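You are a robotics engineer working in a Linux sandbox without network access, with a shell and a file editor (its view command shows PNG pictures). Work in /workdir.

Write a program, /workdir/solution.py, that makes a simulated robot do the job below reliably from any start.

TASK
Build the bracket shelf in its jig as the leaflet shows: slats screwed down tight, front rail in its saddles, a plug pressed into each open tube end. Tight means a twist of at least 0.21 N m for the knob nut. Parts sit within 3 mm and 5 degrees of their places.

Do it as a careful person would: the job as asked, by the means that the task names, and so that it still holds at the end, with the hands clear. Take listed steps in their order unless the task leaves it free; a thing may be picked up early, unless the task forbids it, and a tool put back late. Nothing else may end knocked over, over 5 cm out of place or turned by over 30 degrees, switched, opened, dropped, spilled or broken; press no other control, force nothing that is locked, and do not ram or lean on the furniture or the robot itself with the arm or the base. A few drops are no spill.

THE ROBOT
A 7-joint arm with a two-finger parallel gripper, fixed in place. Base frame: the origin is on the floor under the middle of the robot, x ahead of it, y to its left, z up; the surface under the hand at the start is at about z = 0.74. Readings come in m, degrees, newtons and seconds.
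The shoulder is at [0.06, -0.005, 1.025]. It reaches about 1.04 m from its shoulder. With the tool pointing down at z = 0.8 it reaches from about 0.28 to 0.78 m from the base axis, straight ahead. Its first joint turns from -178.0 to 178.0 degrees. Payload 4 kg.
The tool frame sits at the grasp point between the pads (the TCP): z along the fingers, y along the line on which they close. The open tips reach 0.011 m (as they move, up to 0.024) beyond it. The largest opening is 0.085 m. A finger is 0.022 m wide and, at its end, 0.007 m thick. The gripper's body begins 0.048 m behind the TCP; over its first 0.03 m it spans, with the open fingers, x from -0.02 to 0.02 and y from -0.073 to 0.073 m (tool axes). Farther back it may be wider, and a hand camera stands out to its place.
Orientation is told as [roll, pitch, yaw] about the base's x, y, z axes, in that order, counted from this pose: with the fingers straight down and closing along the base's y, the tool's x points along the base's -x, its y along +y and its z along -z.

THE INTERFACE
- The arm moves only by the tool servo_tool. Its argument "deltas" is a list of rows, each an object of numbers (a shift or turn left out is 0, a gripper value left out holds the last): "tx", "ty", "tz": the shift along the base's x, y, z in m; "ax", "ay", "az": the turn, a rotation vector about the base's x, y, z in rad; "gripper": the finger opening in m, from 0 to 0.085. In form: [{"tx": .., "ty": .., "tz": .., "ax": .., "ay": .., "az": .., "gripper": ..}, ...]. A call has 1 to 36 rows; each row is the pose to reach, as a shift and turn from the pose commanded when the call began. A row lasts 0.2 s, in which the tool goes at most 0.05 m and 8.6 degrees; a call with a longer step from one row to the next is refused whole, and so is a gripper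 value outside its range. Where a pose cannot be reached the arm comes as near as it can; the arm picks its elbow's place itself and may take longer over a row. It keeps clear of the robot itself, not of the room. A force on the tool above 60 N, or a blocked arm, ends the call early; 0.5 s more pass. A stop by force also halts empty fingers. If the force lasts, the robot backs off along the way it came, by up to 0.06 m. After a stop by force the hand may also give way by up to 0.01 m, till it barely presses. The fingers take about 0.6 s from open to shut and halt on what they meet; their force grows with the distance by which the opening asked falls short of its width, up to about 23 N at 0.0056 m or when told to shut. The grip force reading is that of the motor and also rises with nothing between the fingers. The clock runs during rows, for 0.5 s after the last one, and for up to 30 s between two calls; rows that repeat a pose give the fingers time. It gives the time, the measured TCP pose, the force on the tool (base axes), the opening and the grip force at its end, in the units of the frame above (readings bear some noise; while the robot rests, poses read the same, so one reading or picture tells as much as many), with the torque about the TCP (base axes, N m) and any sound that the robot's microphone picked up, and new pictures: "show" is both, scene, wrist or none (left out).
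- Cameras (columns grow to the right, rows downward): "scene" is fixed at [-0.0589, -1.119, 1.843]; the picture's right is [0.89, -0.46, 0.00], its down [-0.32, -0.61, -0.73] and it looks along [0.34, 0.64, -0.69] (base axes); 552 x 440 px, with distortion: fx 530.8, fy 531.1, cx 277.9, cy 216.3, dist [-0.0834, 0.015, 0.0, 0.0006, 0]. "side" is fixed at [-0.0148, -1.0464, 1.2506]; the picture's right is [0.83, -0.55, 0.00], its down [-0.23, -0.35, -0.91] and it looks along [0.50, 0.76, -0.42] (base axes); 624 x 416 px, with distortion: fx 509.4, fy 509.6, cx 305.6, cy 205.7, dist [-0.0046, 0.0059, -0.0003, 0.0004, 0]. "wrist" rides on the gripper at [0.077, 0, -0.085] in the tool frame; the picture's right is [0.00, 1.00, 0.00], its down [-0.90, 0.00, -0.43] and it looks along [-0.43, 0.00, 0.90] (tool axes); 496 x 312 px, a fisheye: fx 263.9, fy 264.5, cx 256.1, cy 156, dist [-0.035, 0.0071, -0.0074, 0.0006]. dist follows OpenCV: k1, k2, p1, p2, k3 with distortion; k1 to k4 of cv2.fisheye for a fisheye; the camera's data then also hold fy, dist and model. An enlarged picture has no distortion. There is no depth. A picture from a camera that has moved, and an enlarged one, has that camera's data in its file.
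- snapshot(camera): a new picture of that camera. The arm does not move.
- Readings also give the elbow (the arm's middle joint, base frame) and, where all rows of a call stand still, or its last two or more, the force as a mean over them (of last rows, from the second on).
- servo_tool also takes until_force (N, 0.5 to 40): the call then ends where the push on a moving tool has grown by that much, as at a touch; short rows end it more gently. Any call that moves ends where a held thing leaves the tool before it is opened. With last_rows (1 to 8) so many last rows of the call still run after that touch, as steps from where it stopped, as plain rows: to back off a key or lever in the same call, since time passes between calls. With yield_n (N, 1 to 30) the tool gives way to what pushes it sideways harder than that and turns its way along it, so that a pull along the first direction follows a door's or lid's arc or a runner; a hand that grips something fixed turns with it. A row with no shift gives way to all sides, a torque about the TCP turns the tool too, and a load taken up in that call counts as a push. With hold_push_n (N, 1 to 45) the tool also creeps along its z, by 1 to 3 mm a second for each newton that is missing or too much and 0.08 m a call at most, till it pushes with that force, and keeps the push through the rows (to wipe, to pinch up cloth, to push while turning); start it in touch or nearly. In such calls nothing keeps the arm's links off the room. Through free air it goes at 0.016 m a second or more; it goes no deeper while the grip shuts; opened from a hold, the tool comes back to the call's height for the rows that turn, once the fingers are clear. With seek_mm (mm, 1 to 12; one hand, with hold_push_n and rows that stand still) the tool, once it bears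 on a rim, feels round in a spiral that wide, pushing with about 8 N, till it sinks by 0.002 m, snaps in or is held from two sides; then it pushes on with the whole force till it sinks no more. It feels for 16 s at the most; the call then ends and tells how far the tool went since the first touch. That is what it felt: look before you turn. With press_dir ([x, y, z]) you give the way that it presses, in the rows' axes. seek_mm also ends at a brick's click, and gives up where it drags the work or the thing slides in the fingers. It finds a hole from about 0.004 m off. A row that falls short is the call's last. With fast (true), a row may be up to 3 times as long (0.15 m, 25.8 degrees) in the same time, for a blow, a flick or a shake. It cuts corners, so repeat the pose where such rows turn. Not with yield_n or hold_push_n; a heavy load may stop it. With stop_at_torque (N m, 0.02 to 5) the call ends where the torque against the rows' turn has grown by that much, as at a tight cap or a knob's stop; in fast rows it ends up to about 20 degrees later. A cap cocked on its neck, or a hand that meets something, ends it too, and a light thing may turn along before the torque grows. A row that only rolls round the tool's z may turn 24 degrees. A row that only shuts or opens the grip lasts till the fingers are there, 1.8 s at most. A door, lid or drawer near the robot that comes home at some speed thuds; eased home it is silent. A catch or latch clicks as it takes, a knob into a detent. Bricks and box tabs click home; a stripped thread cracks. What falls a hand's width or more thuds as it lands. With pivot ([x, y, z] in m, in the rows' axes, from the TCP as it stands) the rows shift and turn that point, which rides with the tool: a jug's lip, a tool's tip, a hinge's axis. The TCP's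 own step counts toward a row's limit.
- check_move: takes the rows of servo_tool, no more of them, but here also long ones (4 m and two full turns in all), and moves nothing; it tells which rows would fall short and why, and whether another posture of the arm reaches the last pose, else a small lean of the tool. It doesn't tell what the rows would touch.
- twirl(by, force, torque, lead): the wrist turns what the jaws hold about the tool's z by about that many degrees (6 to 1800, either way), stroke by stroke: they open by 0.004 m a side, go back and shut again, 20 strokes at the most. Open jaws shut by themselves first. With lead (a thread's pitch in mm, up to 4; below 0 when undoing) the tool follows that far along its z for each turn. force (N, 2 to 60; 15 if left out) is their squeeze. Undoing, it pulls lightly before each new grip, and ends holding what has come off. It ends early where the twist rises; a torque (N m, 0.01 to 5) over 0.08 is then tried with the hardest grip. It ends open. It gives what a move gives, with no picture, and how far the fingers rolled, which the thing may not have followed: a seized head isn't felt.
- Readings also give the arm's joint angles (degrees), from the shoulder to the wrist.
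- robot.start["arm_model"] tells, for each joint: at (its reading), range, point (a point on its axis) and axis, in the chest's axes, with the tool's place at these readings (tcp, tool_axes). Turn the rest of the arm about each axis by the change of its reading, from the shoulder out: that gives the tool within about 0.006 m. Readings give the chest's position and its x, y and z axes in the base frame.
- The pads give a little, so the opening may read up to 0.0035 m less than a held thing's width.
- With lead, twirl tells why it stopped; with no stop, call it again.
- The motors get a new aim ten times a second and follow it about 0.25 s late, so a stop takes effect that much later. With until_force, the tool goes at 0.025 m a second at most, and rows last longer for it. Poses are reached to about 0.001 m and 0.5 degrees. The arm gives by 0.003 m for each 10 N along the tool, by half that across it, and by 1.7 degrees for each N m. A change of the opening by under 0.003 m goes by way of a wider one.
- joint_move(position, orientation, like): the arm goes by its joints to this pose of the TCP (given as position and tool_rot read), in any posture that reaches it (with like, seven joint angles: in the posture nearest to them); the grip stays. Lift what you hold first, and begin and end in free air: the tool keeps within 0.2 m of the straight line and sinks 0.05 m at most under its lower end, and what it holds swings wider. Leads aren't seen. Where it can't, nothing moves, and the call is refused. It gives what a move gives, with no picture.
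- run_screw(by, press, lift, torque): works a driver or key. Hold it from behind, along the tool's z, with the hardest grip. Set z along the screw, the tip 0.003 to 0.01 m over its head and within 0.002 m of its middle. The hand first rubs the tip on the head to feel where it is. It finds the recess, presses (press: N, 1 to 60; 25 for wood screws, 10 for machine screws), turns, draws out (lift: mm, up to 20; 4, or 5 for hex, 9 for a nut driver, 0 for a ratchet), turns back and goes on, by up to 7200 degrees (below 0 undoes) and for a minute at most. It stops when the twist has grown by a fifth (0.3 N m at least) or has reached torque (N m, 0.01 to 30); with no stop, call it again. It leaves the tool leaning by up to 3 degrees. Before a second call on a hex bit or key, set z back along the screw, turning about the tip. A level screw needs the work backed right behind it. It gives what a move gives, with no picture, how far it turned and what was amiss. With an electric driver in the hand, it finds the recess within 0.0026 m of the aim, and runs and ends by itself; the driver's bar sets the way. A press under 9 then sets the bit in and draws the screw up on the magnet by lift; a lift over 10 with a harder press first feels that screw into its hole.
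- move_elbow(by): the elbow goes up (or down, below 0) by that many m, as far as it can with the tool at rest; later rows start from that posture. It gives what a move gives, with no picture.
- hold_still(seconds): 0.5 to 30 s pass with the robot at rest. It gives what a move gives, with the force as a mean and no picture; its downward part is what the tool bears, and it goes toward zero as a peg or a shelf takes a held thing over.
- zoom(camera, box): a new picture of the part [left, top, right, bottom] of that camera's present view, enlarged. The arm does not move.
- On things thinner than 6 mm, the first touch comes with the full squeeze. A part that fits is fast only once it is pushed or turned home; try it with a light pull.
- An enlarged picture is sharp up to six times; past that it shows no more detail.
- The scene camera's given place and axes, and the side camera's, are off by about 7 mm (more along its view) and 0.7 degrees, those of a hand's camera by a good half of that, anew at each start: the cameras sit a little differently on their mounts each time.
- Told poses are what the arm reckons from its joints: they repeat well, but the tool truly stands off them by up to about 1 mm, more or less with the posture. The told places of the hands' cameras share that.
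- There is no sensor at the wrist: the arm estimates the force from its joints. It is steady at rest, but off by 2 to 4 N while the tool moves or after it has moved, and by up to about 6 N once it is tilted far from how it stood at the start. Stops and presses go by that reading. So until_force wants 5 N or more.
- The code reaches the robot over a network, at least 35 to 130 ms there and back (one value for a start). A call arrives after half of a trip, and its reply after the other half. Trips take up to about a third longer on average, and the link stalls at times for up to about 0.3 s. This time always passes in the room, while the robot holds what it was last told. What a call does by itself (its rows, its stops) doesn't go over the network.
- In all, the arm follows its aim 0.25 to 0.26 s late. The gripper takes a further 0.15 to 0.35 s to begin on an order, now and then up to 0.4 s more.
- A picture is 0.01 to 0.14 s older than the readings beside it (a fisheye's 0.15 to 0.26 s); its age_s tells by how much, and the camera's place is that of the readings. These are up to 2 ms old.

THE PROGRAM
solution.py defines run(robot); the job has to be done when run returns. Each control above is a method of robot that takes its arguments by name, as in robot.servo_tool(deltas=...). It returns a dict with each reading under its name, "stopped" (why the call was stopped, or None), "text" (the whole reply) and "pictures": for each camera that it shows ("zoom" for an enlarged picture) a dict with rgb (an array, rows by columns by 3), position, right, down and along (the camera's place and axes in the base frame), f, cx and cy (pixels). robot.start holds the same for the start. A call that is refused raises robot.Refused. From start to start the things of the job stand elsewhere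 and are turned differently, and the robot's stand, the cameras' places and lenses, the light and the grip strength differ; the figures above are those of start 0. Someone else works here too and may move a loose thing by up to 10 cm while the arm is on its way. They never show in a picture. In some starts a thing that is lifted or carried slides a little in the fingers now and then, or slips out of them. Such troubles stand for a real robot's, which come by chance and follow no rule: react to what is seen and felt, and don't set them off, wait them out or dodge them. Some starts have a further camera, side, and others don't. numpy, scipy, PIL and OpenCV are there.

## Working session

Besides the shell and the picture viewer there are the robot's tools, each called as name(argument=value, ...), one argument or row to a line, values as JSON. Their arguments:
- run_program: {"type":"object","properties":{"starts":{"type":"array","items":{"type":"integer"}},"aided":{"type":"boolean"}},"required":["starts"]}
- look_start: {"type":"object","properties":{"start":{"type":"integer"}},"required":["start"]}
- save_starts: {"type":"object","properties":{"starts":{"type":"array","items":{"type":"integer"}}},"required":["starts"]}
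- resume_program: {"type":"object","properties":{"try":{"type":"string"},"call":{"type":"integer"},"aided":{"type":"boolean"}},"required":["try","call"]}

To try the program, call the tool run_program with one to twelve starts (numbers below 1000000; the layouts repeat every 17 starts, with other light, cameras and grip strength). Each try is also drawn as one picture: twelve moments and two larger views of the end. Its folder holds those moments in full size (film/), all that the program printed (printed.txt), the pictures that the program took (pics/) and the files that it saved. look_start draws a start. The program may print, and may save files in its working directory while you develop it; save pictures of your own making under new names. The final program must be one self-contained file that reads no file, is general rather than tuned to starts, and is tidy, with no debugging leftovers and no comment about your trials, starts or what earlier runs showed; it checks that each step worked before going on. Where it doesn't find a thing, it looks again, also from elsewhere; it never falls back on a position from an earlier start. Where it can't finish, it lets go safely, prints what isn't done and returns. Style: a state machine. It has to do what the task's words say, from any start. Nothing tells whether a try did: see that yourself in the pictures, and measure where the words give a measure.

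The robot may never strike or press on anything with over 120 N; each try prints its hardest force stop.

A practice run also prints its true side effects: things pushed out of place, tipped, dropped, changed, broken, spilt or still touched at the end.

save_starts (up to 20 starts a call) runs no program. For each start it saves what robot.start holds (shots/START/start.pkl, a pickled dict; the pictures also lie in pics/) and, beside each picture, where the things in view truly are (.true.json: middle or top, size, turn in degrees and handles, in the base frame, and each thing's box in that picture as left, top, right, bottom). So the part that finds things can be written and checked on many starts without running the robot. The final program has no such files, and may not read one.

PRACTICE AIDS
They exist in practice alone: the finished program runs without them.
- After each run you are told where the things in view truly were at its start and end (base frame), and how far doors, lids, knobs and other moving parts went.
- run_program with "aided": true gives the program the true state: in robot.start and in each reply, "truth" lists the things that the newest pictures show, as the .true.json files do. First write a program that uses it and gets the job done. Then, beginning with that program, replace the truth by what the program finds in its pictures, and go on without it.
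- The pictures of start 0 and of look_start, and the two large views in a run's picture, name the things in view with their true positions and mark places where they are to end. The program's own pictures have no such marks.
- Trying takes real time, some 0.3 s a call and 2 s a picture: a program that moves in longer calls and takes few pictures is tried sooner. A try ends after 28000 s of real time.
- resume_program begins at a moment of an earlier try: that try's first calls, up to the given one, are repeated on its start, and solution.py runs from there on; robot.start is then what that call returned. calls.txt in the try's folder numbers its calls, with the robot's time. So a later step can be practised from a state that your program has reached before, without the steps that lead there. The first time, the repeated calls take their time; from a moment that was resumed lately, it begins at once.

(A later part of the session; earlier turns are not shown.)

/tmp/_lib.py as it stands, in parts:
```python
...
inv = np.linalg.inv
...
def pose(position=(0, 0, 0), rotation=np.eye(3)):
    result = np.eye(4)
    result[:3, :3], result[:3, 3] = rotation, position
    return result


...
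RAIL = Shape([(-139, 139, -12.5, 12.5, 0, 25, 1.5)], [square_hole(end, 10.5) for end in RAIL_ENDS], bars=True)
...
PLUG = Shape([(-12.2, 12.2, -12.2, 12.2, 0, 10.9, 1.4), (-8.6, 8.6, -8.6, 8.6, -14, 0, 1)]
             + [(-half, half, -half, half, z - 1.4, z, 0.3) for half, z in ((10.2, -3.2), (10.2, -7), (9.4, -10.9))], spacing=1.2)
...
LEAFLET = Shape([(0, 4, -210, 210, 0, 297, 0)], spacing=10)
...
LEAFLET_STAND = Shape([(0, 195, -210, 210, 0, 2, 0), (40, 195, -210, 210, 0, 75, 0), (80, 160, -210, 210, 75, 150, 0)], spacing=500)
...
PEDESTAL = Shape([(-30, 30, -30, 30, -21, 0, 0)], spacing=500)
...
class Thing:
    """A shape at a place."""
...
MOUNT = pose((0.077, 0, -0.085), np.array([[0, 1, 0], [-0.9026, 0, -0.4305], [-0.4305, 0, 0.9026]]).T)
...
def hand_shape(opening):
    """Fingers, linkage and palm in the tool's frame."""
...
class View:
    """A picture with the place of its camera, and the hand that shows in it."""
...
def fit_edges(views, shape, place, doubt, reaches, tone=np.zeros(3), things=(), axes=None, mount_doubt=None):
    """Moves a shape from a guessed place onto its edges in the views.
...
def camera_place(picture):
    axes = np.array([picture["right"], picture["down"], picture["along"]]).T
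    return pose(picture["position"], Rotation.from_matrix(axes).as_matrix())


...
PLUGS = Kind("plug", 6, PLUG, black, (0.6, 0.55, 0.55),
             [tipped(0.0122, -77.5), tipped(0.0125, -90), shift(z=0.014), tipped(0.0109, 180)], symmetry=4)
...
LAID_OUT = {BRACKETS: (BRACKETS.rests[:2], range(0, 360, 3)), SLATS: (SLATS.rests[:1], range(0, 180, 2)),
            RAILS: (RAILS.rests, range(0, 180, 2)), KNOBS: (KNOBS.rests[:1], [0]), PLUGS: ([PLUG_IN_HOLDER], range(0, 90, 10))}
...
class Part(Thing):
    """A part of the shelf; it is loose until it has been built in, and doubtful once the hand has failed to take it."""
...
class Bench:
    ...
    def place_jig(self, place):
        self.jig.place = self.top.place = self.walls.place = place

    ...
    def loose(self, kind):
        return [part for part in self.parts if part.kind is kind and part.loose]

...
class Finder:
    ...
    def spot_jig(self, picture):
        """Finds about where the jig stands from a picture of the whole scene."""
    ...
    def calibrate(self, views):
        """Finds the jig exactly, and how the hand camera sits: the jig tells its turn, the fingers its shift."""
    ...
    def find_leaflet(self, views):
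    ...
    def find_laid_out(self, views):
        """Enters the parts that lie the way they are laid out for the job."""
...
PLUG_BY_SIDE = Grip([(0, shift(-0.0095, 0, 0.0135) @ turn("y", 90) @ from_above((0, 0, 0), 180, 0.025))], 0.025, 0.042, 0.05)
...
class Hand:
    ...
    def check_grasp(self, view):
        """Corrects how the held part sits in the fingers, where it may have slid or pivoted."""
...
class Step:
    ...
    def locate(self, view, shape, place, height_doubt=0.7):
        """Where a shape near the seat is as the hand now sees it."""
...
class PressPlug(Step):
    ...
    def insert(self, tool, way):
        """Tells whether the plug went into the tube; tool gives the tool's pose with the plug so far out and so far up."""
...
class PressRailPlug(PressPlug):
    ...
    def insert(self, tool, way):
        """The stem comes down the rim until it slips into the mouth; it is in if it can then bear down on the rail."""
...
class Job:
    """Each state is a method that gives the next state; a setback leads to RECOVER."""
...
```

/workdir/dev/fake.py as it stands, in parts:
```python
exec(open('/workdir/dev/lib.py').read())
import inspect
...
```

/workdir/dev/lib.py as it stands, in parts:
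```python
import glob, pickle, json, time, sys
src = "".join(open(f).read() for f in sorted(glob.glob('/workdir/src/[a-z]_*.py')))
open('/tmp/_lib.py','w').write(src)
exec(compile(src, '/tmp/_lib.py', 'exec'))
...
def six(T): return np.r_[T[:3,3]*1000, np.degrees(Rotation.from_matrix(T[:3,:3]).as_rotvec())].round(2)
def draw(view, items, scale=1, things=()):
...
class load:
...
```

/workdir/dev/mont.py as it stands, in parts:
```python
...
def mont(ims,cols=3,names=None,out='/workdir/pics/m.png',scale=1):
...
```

View /workdir/runs/051_start69/film.png

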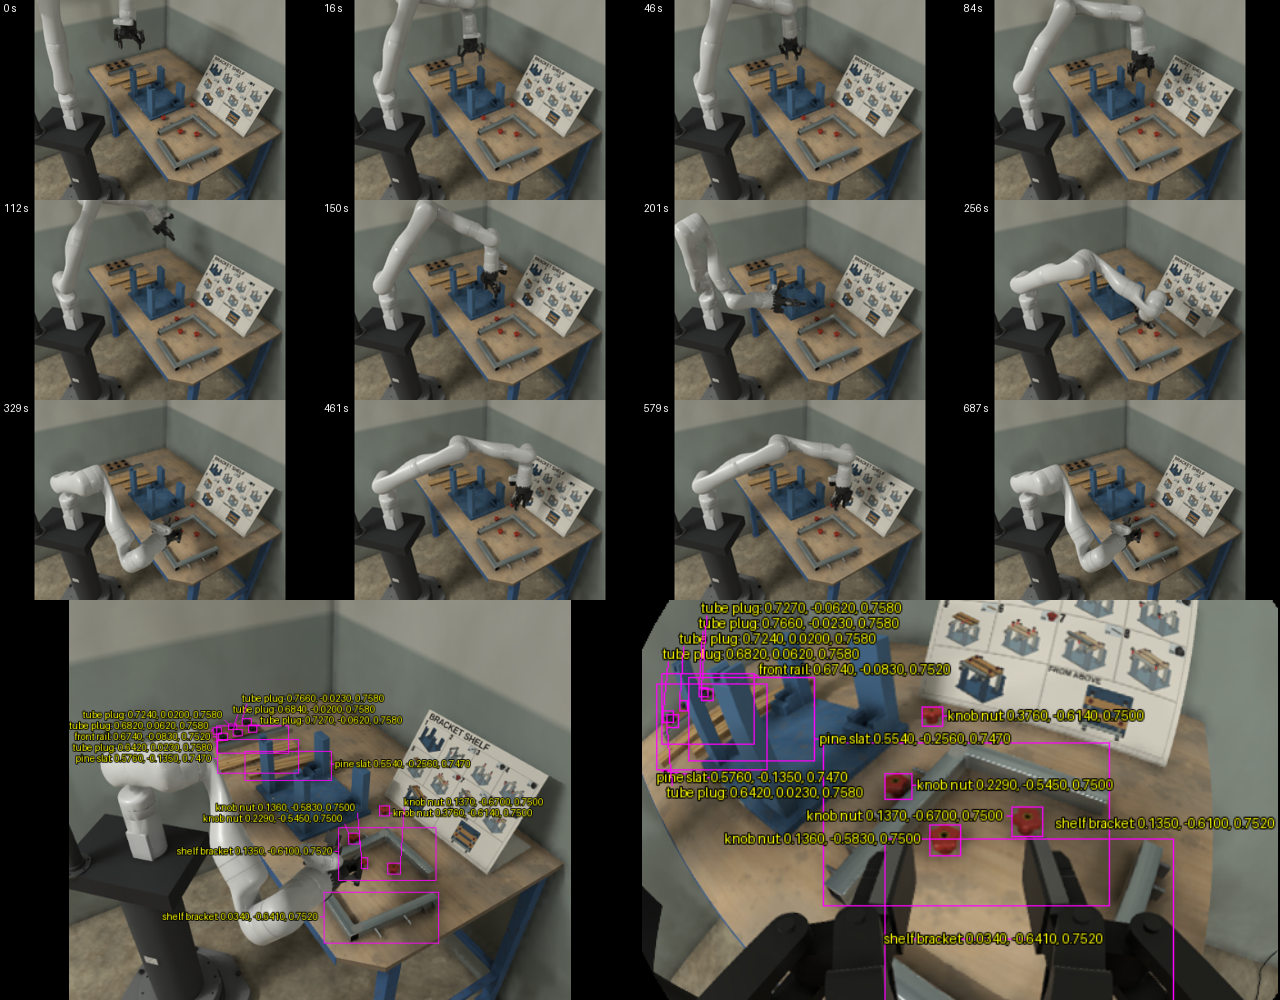

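```bash
cd /workdir; cat > dev/pl.py <<'EOF'
import sys,glob,json,os,numpy as np
sys.path.insert(0,'/workdir/dev')
def pics(run):
    calls=[l.split() for l in open(f'/workdir/runs/{run}/calls.txt')]
    P=[(int(c[0]),float(c[1]),c[3]) for c in calls if c[3] in('snapshot','zoom')]
    F=sorted(glob.glob(f'/workdir/runs/{run}/pics/*.png'),key=lambda f:int(os.path.basename(f).split('_')[0]))
    F=[f for f in F if not os.path.basename(f).startswith('000')]
    return calls,P,F
if __name__=='__main__':
    run=sys.argv[1]; calls,P,F=pics(run); print(len(P),len(F))
    a,b=map(int,sys.argv[2:4]); d={p[0]:f for p,f in zip(P,F)}
    out=[]
    for c in calls[a-1:b]:
        s=f'{c[0]}:{float(c[1]):.0f}{c[3][:2]}'
        if int(c[0]) in d:
            f=d[int(c[0])]; j=json.load(open(f[:-3]+'json')); s+=f"[#{os.path.basename(f).split('_')[0]} {(np.array(j['position'])*1000).round().astype(int).tolist()}]".replace(', ',',')
        out.append(s)
    print(' '.join(out))
EOF
for r in 67 70 73 74; do echo $r; grep twirl runs/051_start$r/calls.txt | tail -1; done; python3 dev/pl.py 051_start70 600 700; cat dev/mont.py
```

```text
67
526 1563.1 s twirl
70
459 1408.9 s twirl
73
582 1685.6 s twirl
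74
584 1661.1 s twirl
368 368
600:1656se 601:1657sn[#660 [220,-296,1202]] 602:1657se 603:1657zo[#662 [220,-296,1202]] 604:1658se 605:1658zo[#664 [220,-296,1202]] 606:1659se 607:1659zo[#666 [220,-296,1202]] 608:1660se 609:1660zo[#668 [220,-296,1202]] 610:1662se 611:1665jo 612:1668jo 613:1672jo 614:1675jo 615:1676se 616:1676zo[#676 [606,-15,931]] 617:1676se 618:1679se 619:1680se 620:1682se 621:1686jo 622:1689jo 623:1692jo 624:1694se 625:1696se 626:1697se 627:1698se 628:1700se 629:1702jo 630:1704jo 631:1705se 632:1705zo[#692 [569,-185,917]] 633:1706se 634:1707se 635:1709se 636:1711se 637:1712se 638:1713se 639:1714jo 640:1718jo 641:1719jo 642:1720se 643:1720sn[#703 [190,-266,1198]] 644:1721se 645:1721zo[#705 [190,-266,1198]] 646:1722se 647:1722zo[#707 [190,-266,1198]] 648:1723se 649:1726jo 650:1729jo 651:1731se 652:1733se 653:1734se 654:1735se 655:1736se 656:1739jo 657:1743jo 658:1743se 659:1744sn[#719 [251,-327,1198]] 660:1744se 661:1744zo[#721 [251,-327,1198]] 662:1745se 663:1745zo[#723 [251,-327,1198]] 664:1746se 665:1746zo[#725 [251,-327,1198]] 666:1747se 667:1747zo[#727 [251,-327,1198]] 668:1749se 669:1752jo 670:1755jo 671:1758jo 672:1761jo 673:1762se 674:1762sn[#735 [184,-260,1132]] 675:1765jo 676:1768jo 677:1769se 678:1769sn[#739 [-4,-666,1140]] 679:1771jo 680:1773se 681:1773sn[#742 [121,-598,1131]] 682:1775jo 683:1776se 684:1776sn[#745 [252,-445,1129]] 685:1778jo 686:1778se 687:1778sn[#748 [100,-365,1131]] 688:1782jo 689:1783se 690:1783sn[#751 [311,-387,1160]] 691:1786jo 692:1787se 693:1787sn[#754 [660,-58,1131]] 694:1789jo 695:1790se 696:1790sn[#757 [532,-214,1131]] 697:1792jo 698:1793se 699:1793sn[#760 [394,-387,1129]] 700:1796jo
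import sys,pickle,cv2,numpy as np
def mont(ims,cols=3,names=None,out='/workdir/pics/m.png',scale=1):
    ims=[cv2.resize(i,None,fx=scale,fy=scale,interpolation=cv2.INTER_CUBIC if scale>1 else cv2.INTER_AREA) if scale!=1 else i.copy() for i in ims]
    h=max(i.shape[0] for i in ims); w=max(i.shape[1] for i in ims); rows=(len(ims)+cols-1)//cols
    W=np.zeros((rows*h,cols*w,3),np.uint8)
    for k,i in enumerate(ims):
        i=np.ascontiguousarray(i)
        if names: cv2.putText(i,names[k],(4,14),cv2.FONT_HERSHEY_SIMPLEX,0.5,(255,255,0),1)
        W[(k//cols)*h:(k//cols)*h+i.shape[0],(k%cols)*w:(k%cols)*w+i.shape[1]]=i
    cv2.imwrite(out,W[...,::-1])
if __name__=='__main__':
    S=pickle.load(open(sys.argv[1],'rb'))
    pre=sys.argv[2].split(',')
    S=[s for s in S if any(s['name'].startswith(p) for p in pre)]
    mont([s['rgb'] for s in S],int(sys.argv[3]) if len(sys.argv)>3 else 3,[s['name'] for s in S],scale=float(sys.argv[4]) if len(sys.argv)>4 else 1)
    print([(s['name'],s['rgb'].shape,s['f']) for s in S][:4])
```

```bash
cd /workdir; cat >> dev/pl.py <<'EOF'
    if len(sys.argv)>4:
        import cv2; from mont import mont
        sel=[int(x) for x in sys.argv[4].split(',')]
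        ims=[cv2.imread(d[k])[...,::-1] for k in sel]; W=int(sys.argv[6]) if len(sys.argv)>6 else 380
        mont([cv2.resize(i,(W,int(W*i.shape[0]/i.shape[1])),interpolation=cv2.INTER_AREA) for i in ims],int(sys.argv[5]),[str(k) for k in sel])
EOF
python3 dev/pl.py 051_start70 460 600 | sed -E 's/#[0-9]+ //g'
```

```text
368 368
460:1410se 461:1411se 462:1412se 463:1412zo[[174,-497,1124]] 464:1414se 465:1416jo 466:1418jo 467:1420se 468:1420zo[[709,-188,953]] 469:1421se 470:1423se 471:1425se 472:1426se 473:1428jo 474:1430se 475:1432se 476:1433se 477:1434se 478:1436jo 479:1437se 480:1437zo[[716,-275,1024]] 481:1442jo 482:1446jo 483:1447se 484:1447zo[[593,-63,1024]] 485:1450jo 486:1454jo 487:1455se 488:1455zo[[476,-37,965]] 489:1460se 490:1464jo 491:1467jo 492:1468se 493:1468zo[[571,-135,954]] 494:1469se 495:1472se 496:1473se 497:1474se 498:1477jo 499:1479se 500:1480se 501:1482se 502:1486jo 503:1486se 504:1486sn[[224,-300,1158]] 505:1489jo 506:1492jo 507:1494jo 508:1497jo 509:1498se 510:1498sn[[-4,-748,1131]] 511:1500jo 512:1501se 513:1501sn[[180,-622,1131]] 514:1506jo 515:1506se 516:1506sn[[252,-446,1129]] 517:1508jo 518:1509se 519:1509sn[[100,-364,1131]] 520:1513jo 521:1514se 522:1514sn[[311,-386,1160]] 523:1517jo 524:1518se 525:1518sn[[660,-58,1131]] 526:1520jo 527:1521se 528:1521sn[[532,-214,1131]] 529:1523jo 530:1524se 531:1524sn[[394,-387,1129]] 532:1526jo 533:1527se 534:1527sn[[727,-304,1183]] 535:1529jo 536:1530se 537:1530sn[[536,-455,1183]] 538:1533jo 539:1536jo 540:1539jo 541:1542jo 542:1543se 543:1543sn[[443,-138,1180]] 544:1547jo 545:1548se 546:1548sn[[310,-304,1313]] 547:1551jo 548:1554jo 549:1557jo 550:1560jo 551:1560se 552:1560sn[[62,-519,1180]] 553:1562jo 554:1565jo 555:1565se 556:1566sn[[57,-770,1213]] 557:1571jo 558:1574jo 559:1574se 560:1574zo[[717,-275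,1029]] 561:1579jo 562:1583jo 563:1584se 564:1584zo[[595,-63,1029]] 565:1588jo 566:1591jo 567:1592se 568:1592zo[[479,-36,969]] 569:1605se 570:1608jo 571:1610jo 572:1612jo 573:1613se 574:1613zo[[601,-111,953]] 575:1615se 576:1617se 577:1619se 578:1620se 579:1624jo 580:1625jo 581:1627se 582:1628se 583:1630se 584:1631se 585:1636jo 586:1637se 587:1637sn[[220,-296,1202]] 588:1637se 589:1638zo[[220,-296,1202]] 590:1638se 591:1638zo[[220,-296,1202]] 592:1640se 593:1644jo 594:1646se 595:1648se 596:1649se 597:1650se 598:1651se 599:1656jo 600:1656se
```

```bash
cd /workdir; python3 dev/pl.py 051_start70 725 1075 | sed -E 's/#[0-9]+ //g; s/[0-9]+:[0-9]+jo /j/g; s/[0-9]+:[0-9]+se ([0-9]+:[0-9]+(sn|zo))/\1/g; s/[0-9]+:[0-9]+sn\[[^ ]* /S /g'
```

```text
368 368
jj728:1843zo[[645,-231,1009]] jj732:1853zo[[540,-65,936]] jjj737:1862zo[[461,-48,896]] 738:1875se jjjjjj746:1894zo[[562,-192,919]] 747:1895se 748:1897se 749:1899se 750:1901se j752:1906se 753:1907se jjS 759:1914zo[[250,-327,1198]] 761:1915zo[[250,-327,1198]] 763:1916zo[[250,-327,1198]] 765:1917zo[[250,-327,1198]] 766:1919se jjjjS jjS jS jS jS jS jS jS jjS jS jS jjjjS jS jjjjS jjS jjjj829:2020zo[[541,-188,1010]] jjjj835:2032zo[[376,33,954]] j838:2036zo[[264,-201,1119]] 839:2049se jjj844:2057zo[[402,-113,919]] 845:2058se 846:2060se 847:2062se 848:2063se jjjjj855:2082zo[[415,-102,1076]] 856:2083se 857:2084se 858:2088se 859:2089se 860:2090se 861:2092se 862:2093se jS 867:2098zo[[252,-327,1198]] 869:2099zo[[252,-327,1198]] 870:2101se jj873:2109se 874:2111se 875:2112se 876:2114se 877:2115se jS 882:2121zo[[220,-296,1202]] 884:2122zo[[220,-296,1202]] 885:2123se j887:2130se 888:2131se 889:2133se 890:2134se jS 895:2139zo[[251,-326,1198]] 897:2140zo[[251,-326,1198]] 898:2142se jj901:2150se 902:2151se 903:2152se 904:2153se 905:2154se jS 910:2161zo[[221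,-296,1203]] 912:2161zo[[221,-296,1203]] 914:2162zo[[221,-296,1203]] 915:2164se jj919:2172zo[[648,-74,932]] 920:2173se 921:2175se 922:2176se 923:2178se jj926:2188se 927:2190se 928:2192se 929:2193se 930:2194se jj934:2200zo[[569,-73,918]] 935:2201se 936:2203se 937:2205se 938:2206se jjjj944:2221zo[[26,-490,1075]] 945:2222se 946:2223se 947:2227se 948:2228se 949:2230se 950:2231se 951:2232se jjS 957:2239zo[[250,-327,1198]] 959:2240zo[[250,-327,1198]] 960:2242se jj963:2250se 964:2252se 965:2255se 966:2257se 967:2258se jS 972:2264zo[[220,-296,1202]] 974:2265zo[[220,-296,1202]] 975:2267se j977:2274se 978:2276se 979:2276se 980:2278se 981:2279se jS 986:2285zo[[221,-296,1202]] 988:2286zo[[221,-296,1202]] 989:2287se j991:2292se 992:2294se 993:2295se 994:2296se jS 999:2300zo[[251,-327,1198]] 1001:2301zo[[251,-327,1198]] 1002:2303se jj1005:2311se 1006:2312se 1007:2314se 1008:2315se 1009:2316se jS 1014:2322zo[[220,-296,1202]] 1016:2323zo[[220,-296,1202]] 1017:2324se j1019:2329se 1020:2330se 1021:2332se 1022:2333se jS 1027:2337zo[[251,-326,1198]] 1029:2338zo[[251,-326,1198]] 1030:2339se j1032:2344se 1033:2345se 1034:2347se 1035:2348se 1036:2349se jS 1041:2353zo[[250,-327,1198]] 1043:2354zo[[250,-327,1198]] 1044:2356se jj1047:2364se 1048:2365se 1049:2367se 1050:2369se 1051:2370se jS 1056:2376zo[[221,-296,1202]] 1058:2377zo[[221,-296,1202]] 1060:2378zo[[221,-296,1202]] 1062:2379zo[[221,-296,1202]] 1063:2381se jjS jjS jS 1075:2407jo
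```

```bash
cd /workdir; python3 dev/pl.py 051_start70 1 1 855,867,869,882,884,934,944,957,959,972,974,986,988,999,1001 5 300 | head -1
```

```text
368 368
```

View /workdir/pics/m.png

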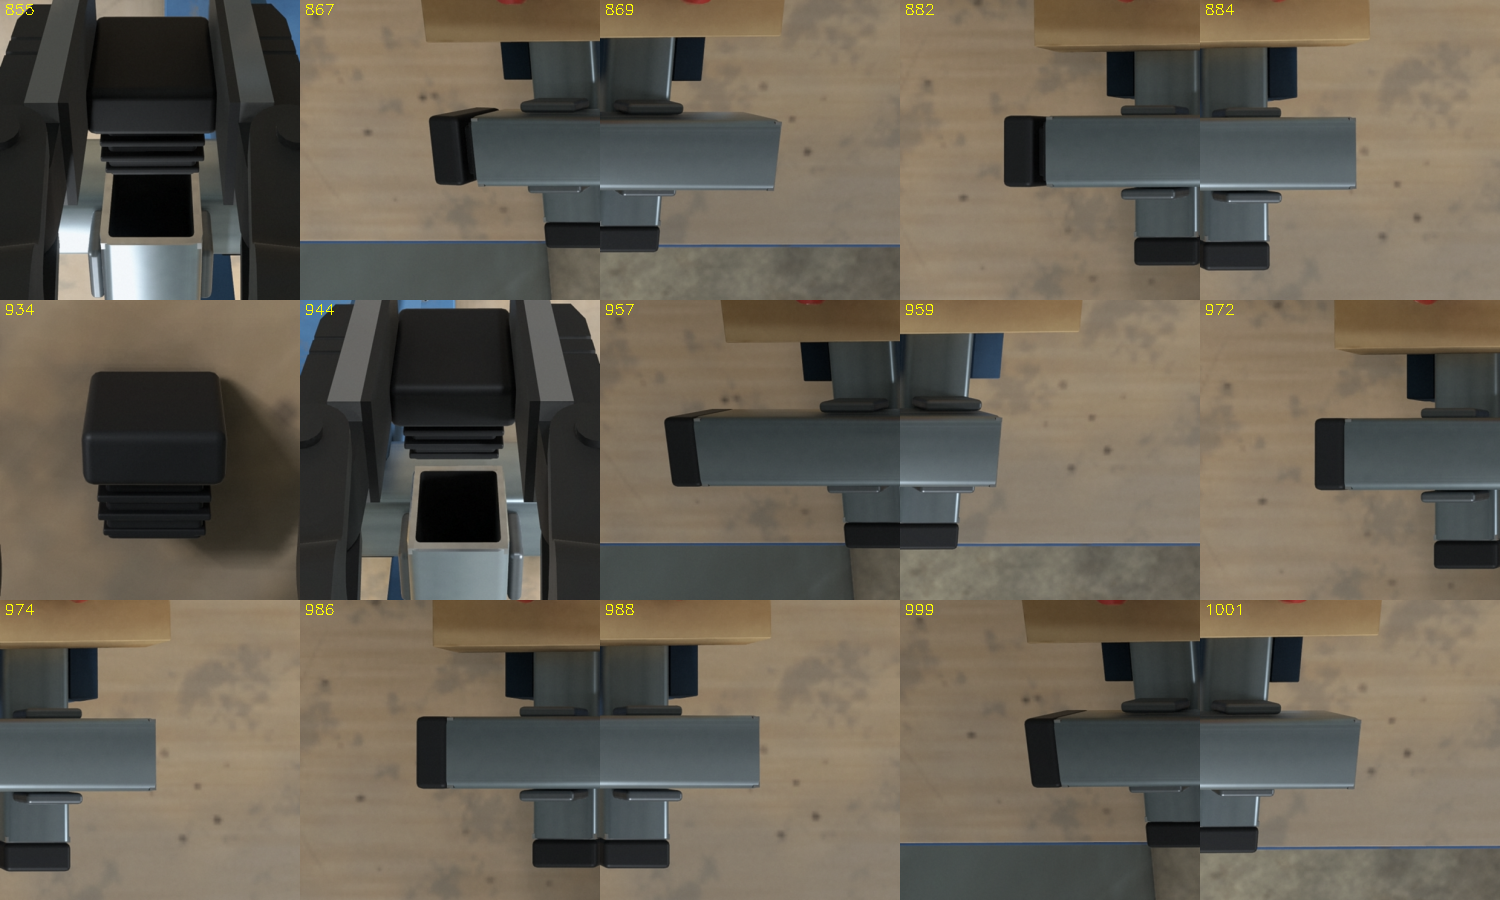

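```bash
cd /workdir; cat > dev/rp.py <<'EOF'
import os
SRC=os.environ.get('SRC','src')
exec(open('/workdir/dev/lib.py').read().replace('/workdir/src/',f'/workdir/{SRC}/').replace('/tmp/_lib.py',f'/tmp/_lib{os.getpid()}.py'))
from pl import pics
class Replay:
    def __init__(s,run):
        s.run=run; s.calls,s.P,s.F=pics(run); s.d={p[0]:f for p,f in zip(s.P,s.F)}
        k=int(run.split('start')[1]); f=f'/tmp/cal_{run}.pkl'
        class R: start=globals()['start'](k%17)
        s.job=job=Job(R); s.arm,s.bench,s.finder=job.arm,job.bench,job.finder
        if not os.path.exists(f):
            s.finder.spot_jig(s.picture(1)); V=[s.view(c,0.085) for c,_,kind in s.P[1:10] if kind=='snapshot']
            s.finder.calibrate(V); s.finder.find_leaflet(V); s.finder.find_laid_out(V)
            pickle.dump((s.bench.jig.place,s.arm.mount_error,s.finder.wood,[(t.place) for t in s.bench.fixtures[3:5]],[(p.kind.name,p.place) for p in s.bench.parts]),open(f,'wb'))
        J,s.arm.mount_error,s.finder.wood,fx,parts=pickle.load(open(f,'rb')); s.bench.place_jig(J); s.J=J
        K={k.name:k for k in LAID_OUT}; s.bench.parts=[Part(K[n],p) for n,p in parts]
        s.bench.fixtures=s.bench.fixtures[:3]+[Thing(LEAFLET,fx[0]),Thing(LEAFLET_STAND,fx[1])]+[Thing(PEDESTAL,p.place) for p in s.bench.loose(PLUGS)]
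    def picture(s,c):
        p=json.load(open(s.d[c][:-3]+'json')); p['rgb']=cv2.imread(s.d[c])[...,::-1].copy(); return p
    def view(s,c,opening):
        p=s.picture(c); cam=camera_place(p); s.arm.aim=cam@inv(MOUNT)
        return View(p,cam@s.arm.mount_error,Thing(hand_shape(opening+0.002),s.arm.aim))
    def built(s,n):
        s.bench.parts=[]
        for st in s.job.steps[:n]:
            st.part=Part(st.kind,st.seat); st.part.loose=False; st.done=True; s.bench.parts.append(st.part)
        return s.job.steps[min(n,14)]
EOF
cat > /tmp/r1.py <<'EOF'
exec(open('/workdir/dev/rp.py').read())
ims=[]
for run,items in eval(sys.argv[1]):
  R=Replay(run)
  for c,n in items:
    st=R.built(n); v=R.view(c,0.025); a=R.arm; a.held=Part(PLUGS,np.eye(4))
    a.grasp=inv(st.seat)@a.aim@inv(pose((0.045,0,-0.012))); g0=a.grasp.copy()
    R.job.hand.check_grasp(v); tube=st.base
    pl=a.aim@inv(a.grasp); ag=fit_edges([v],PLUG,pl,(0.01,)*6,(0.7,))[1]
    rail=st.locate(v,RAIL,tube.seat,0.2); ag2=fit_edges([v],RAIL,rail,(0.01,)*6,(0.7,),things=[a.held])[1]
    print(run,c,'grasp change',six(g0@inv(a.grasp)),round(ag,2),'rail',six(inv(R.J)@rail@inv(tube.seat)@R.J)[:3],round(ag2,2),'vs nominal',six(PLUG_BY_SIDE.grasps[0][1]@inv(a.grasp)))
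    ims.append(cv2.resize(draw(v,[(PLUG,pl),(RAIL,rail)]),(480,480)))
mont(ims,3)
EOF
A="[('051_start70',[(855,13),(944,14)])]"; (SRC=old/src_8 timeout 300 python3 /tmp/r1.py "$A"; timeout 300 python3 /tmp/r1.py "$A") 2>&1 | cut -c1-260; for r in 67 73 74; do echo $r; python3 dev/pl.py 051_start$r 585 1100 | sed -E 's/#[0-9]+ //g; s/[0-9]+:[0-9]+jo /j/g; s/[0-9]+:[0-9]+se ([0-9]+:[0-9]+(sn|zo))/\1/g; s/[0-9]+:[0-9]+sn\[[^ ]* /S/g; s/[0-9]+:[0-9]+se /./g; s/:[0-9]+zo//g; s/\[\[/(/g; s/\]\] /) /g' | cut -c1-2300; done
```

```text
051_start70 855 grasp change [-0.08  0.13  0.81 -0.01 -0.99 -0.03] 0.93 rail [-0.6  -1.16 -0.01] 0.99 vs nominal [-0.65  0.24  0.12  0.06 -0.92 -0.05]
051_start70 944 grasp change [-3.56  0.31 -1.28  0.15 -6.51 -0.01] 0.8 rail [-1.01  1.93 -0.04] 1.0 vs nominal [-2.23  0.21 -1.73  0.13 -6.67 -0.07]
051_start70 855 grasp change [-0.07  0.12  0.63  0.03 -0.28  0.  ] 0.93 rail [-0.6  -1.16 -0.01] 0.99 vs nominal [-0.64  0.24 -0.07  0.09 -0.2  -0.02]
051_start70 944 grasp change [-3.85  0.31 -1.24  0.15 -4.83 -0.  ] 0.76 rail [-1.01  1.93 -0.04] 1.0 vs nominal [-2.52  0.21 -1.68  0.12 -4.98 -0.07]
67
327 327
SjjjjSjSjj598(771,-120,1030) jj602(559,2,1030) j605(616,-210,1029) .j609(600,-30,957) ....jj....jjS625(356,-361,1199) 627(356,-361,1199) 629(356,-361,1199) 631(356,-361,1199) .jjjj638(713,-51,932) ....jj.....jj653(674,-220,918) ....jjj662(520,-136,1075) .......jS674(356,-362,1199) 676(356,-362,1199) .jj.....jjS690(355,-362,1198) 692(355,-362,1198) .j....jS703(356,-361,1199) 705(356,-361,1199) .jj.....jjS719(355,-362,1199) 721(355,-362,1199) 723(355,-362,1199) .jj728(752,-107,932) ....jj.....jj743(674,-108,918) ....jjjj753(131,-524,1076) ........jS766(356,-361,1199) 768(356,-361,1199) .jj.....jjS782(356,-361,1199) 784(356,-361,1199) .j....jS795(356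,-362,1199) 797(356,-362,1199) .jj.....jjS811(356,-361,1198) 813(356,-361,1198) .jj.....jjS827(356,-361,1199) 829(356,-361,1199) 831(356,-361,1199) j834(289,-484,1146) jjjj840(148,-402,1146) jj844(281,-232,1163) jjjjS852(356,-362,1199) 854(356,-362,1199) 856(356,-362,1199) 858(356,-362,1199) .jjjjSjjSjSjSjSjSjSjSjjSjSjSjjSjSjjjjSjSj916(290,-484,1146) jjjj922(148,-403,1146) jj926(281,-233,1163) jjjjS934(356,-361,1199) 936(356,-361,1199) 938(356,-361,1199) 940(356,-361,1199) .jjjjSjjSjSjSjSjSjSjSjjSjSjSjjSjSjjjjSjSjS1000(356,-362,1198) 1002(356,-362,1198) 1004(356,-362,1198) 1006(356,-362,1198) .jjjjSjjSjSjSjSjSjSjSjjSjSjSjjSjSjjjjSjSjS1066(356,-361,1199) 1068(356,-361,1199) 1070(356,-361,1199) 1072(356,-361,1199) .jjjjSjjSjSjSjSjSjSj1100:2429se
73
335 335
586(459,-79,1123) .jj591(360,447,955) ....jjj....jjS608(360,48,1197) 610(360,48,1197) .jj.....jS623(317,47,1201) 625(317,47,1201) 627(317,47,1201) 629(317,47,1201) .jj634(333,576,931) ....jj.....jj649(462,412,916) ....jjj658(317,322,1074) .......jS670(360,48,1198) 672(360,48,1198) .jj.....jS685(316,48,1202) 687(316,48,1202) .j.....jS699(317,47,1201) 701(317,47,1201) .j....jS712(360,47,1198) 714(360,47,1198) .jj.....jS727(317,47,1202) 729(317,47,1202) 731(317,47,1202) .jj736(393,574,932) ....jj......jj752(485,373,917) ....jjjj762(316,-226,1075) ........jS775(359,46,1198) 777(359,46,1198) .jj.....jS790(316,48,1202) 792(316,48,1202) .jj....jS804(360,47,1198) 806(360,47,1198) .jj.....jS819(317,46,1202) 821(317,46,1202) .jj....jS833(361,46,1198) 835(361,46,1198) .jj.....jS848(317,47,1202) 850(317,47,1202) .j.....jS862(317,47,1201) 864(317,47,1201) .j.....jS876(360,47,1198) 878(360,47,1198) .jj.....jS891(317,47,1201) 893(317,47,1201) 895(317,47,1201) 897(317,47,1201) .jjjjSjjjjSjSjSjSjSjSjSjSjSjSjjjjSjSjjjjSjS.jj960(313,-181,1114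) ....j967(316,-228,1077) .j.jjS976(360,48,1197) 978(360,48,1197) 980(360,48,1197) 982(360,48,1197) j985(426,-17,1236) jj989(254,158,1236) jj993(211,-136,1176) .jjSjjjjSjSjjSjSjSjSjSjSjSjSjjjjSjSjjjjSjSjj1054(317,174,1236) jj1058(380,-63,1236) jjjj1064(84,-87,1233) jjjjjj.1073(318,159,1233) jj1077(318,-129,1161) jjjjjjjj1087(318,-129,1160) .j1091(314,-45,1174) .....jjj1100:2538se
74
320 320
..588(411,-234,1122) .jj593(524,342,954) ....jj....jjS609(357,-54,1198) 611(357,-54,1198) .jj.....jj.jS627(358,-53,1198) 629(358,-53,1198) 631(358,-53,1198) 633(358,-53,1198) .jjjj640(389,418,930) ....jj.....jj655(482,272,916) ....jjj664(315,222,1074) ....jS673(357,-53,1197) 675(357,-53,1197) 677(357,-53,1197) 679(357,-53,1197) .jjjjSjSjSjSjSjSjSjSjSjSjSjjjjjjSjSjjjjSjjS.jj742(459,406,931) ....jjj.....jj758(507,392,916) ....jj766(314,222,1075) .......jS778(357,-53,1198) 780(357,-54,1198) .jj.....jjjS795(358,-54,1198) 797(358,-54,1198) .j....jS808(358,-53,1198) 810(358,-53,1198) .jj.....j.jS825(358,-54,1198) 827(358,-54,1198) 829(358,-54,1198) 831(358,-54,1198) 833(358,-54,1198) 835(358,-54,1198) 837(358,-54,1198) .jjjjSjSjSjSjSjSjSjSjSjSjSjjjjjjSjSjjjjSjjSjS900(357,-54,1198) 902(357,-54,1198) 904(357,-54,1198) 906(357,-54,1198) .jjjjSjSjSjSjSjSjSjSjSjSjSjjjjjjSjSjjjjSjjSjS969(358,-53,1198) 971(358,-53,1198) 973(358,-53,1198) 975(358,-53,1198) .jjjjjSjjSjSjSjSjSjSjSjSjSjSjjjjjjSjSjjjjSjjSjS1040(357,-54,1198) 1042(357,-54,1198) 1044(357,-54,1198) 1046(357,-54,1198) .jjjjSjSjSjSjSjSjSjSjSjSjSjjjjjjSjSjjjj1100:2416sn(360,-322,1180]]
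```

```bash
cd /workdir; A="[('051_start70',[(855,13),(944,14)]),('051_start73',[(658,13),(762,14),(967,14)]),('051_start67',[(753,14)])]"; timeout 400 python3 /tmp/r1.py "$A" 2>&1 | cut -c1-260
```

```text
051_start70 855 grasp change [-0.07  0.12  0.63  0.03 -0.28  0.  ] 0.93 rail [-0.6  -1.16 -0.01] 0.99 vs nominal [-0.64  0.24 -0.07  0.09 -0.2  -0.02]
051_start70 944 grasp change [-3.85  0.31 -1.24  0.15 -4.83 -0.  ] 0.76 rail [-1.01  1.93 -0.04] 1.0 vs nominal [-2.52  0.21 -1.68  0.12 -4.98 -0.07]
051_start73 658 grasp change [-0.1  -0.35  0.18 -0.12 -0.3  -0.04] 0.93 rail [-1.51 -1.31 -0.01] 0.95 vs nominal [ 0.78  0.23 -0.15 -0.16 -0.22  0.11]
051_start73 762 grasp change [-0.02  0.49 -1.33  0.44  0.18 -0.08] 0.93 rail [-1.45  1.26 -0.06] 1.0 vs nominal [0.8  0.22 0.19 0.46 0.2  0.22]
Traceback (most recent call last):
  File "/tmp/r1.py", line 10, in <module>
    rail=st.locate(v,RAIL,tube.seat,0.2); ag2=fit_edges([v],RAIL,rail,(0.01,)*6,(0.7,),things=[a.held])[1]
  File "/tmp/_lib12783.py", line 1728, in locate
    raise Setback(f"the place for the {self.kind.name} is not where it should be")
Setback: the place for the plug is not where it should be
```

View /workdir/pics/m.png

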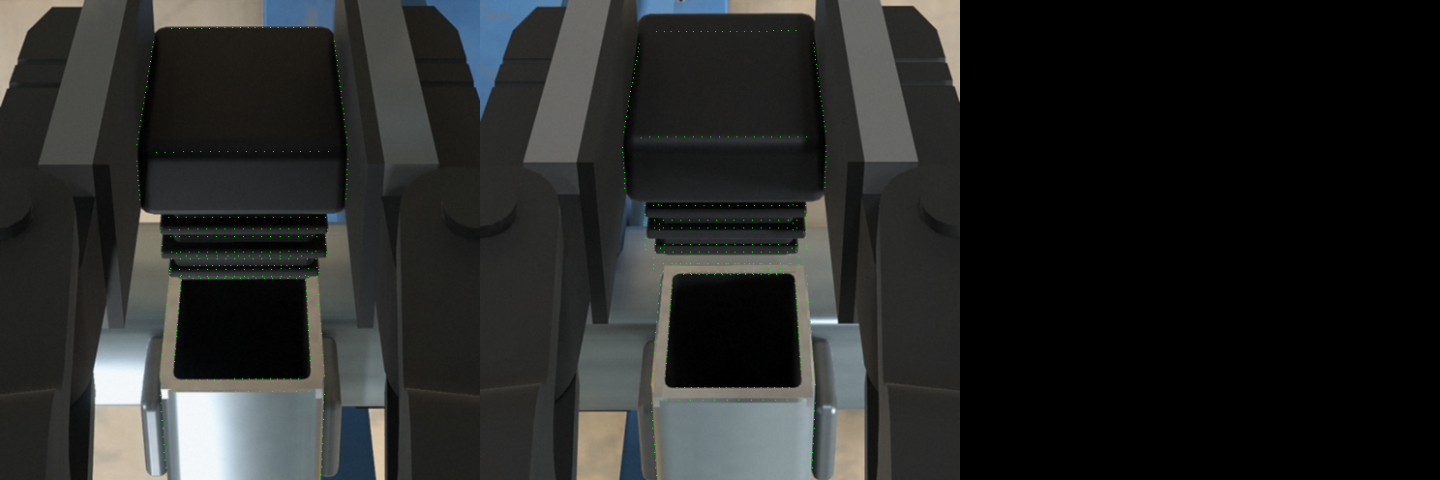

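```bash
cd /workdir; python3 dev/pl.py 051_start73 1 1 762,775,777,792,806,821,850,895,897,960,967,976,978,989,1091 5 300 | head -1
```

```text
335 335
```

View /workdir/pics/m.png

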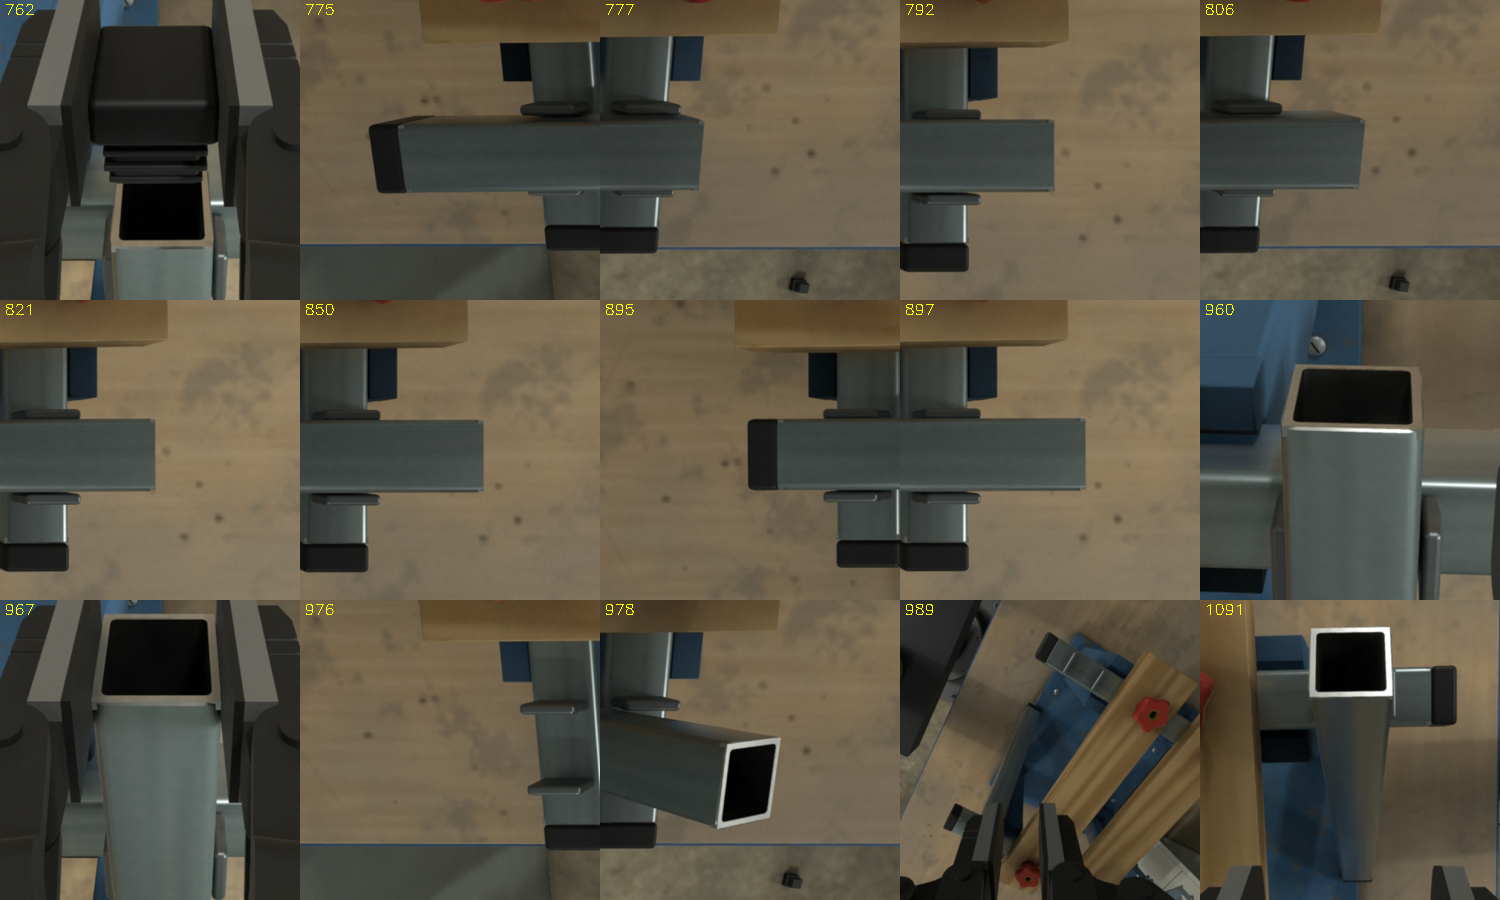

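```bash
cd /workdir; python3 dev/pl.py 051_start74 655 680 | tail -1; python3 - <<'EOF'
import sys; sys.path.insert(0,'/workdir/dev')
from pl import *; import cv2; from mont import mont
ims=[];names=[]
for run,sel in (('051_start74',[664,673,675]),('051_start67',[753,766,768,782,784,795,797,811,813,827,829,831])):
    c,P,F=pics(run); d={p[0]:f for p,f in zip(P,F)}
    for k in sel:
        i=cv2.imread(d[k])[...,::-1]; ims.append(cv2.resize(i,(300,300),interpolation=cv2.INTER_AREA)); names.append(run[-2:]+':'+str(k))
mont(ims,5,names)
EOF
```

```text
655:1770zo[#745 [482,272,916]] 656:1771se 657:1773se 658:1775se 659:1776se 660:1781jo 661:1784jo 662:1789jo 663:1789se 664:1789zo[#754 [315,222,1074]] 665:1790se 666:1791se 667:1793se 668:1795se 669:1798jo 670:1799se 671:1799sn[#761 [357,-53,1197]] 672:1799se 673:1800zo[#763 [357,-53,1197]] 674:1800se 675:1800zo[#765 [357,-53,1197]] 676:1801se 677:1802zo[#767 [357,-53,1197]] 678:1802se 679:1802zo[#769 [357,-53,1197]] 680:1804se
```

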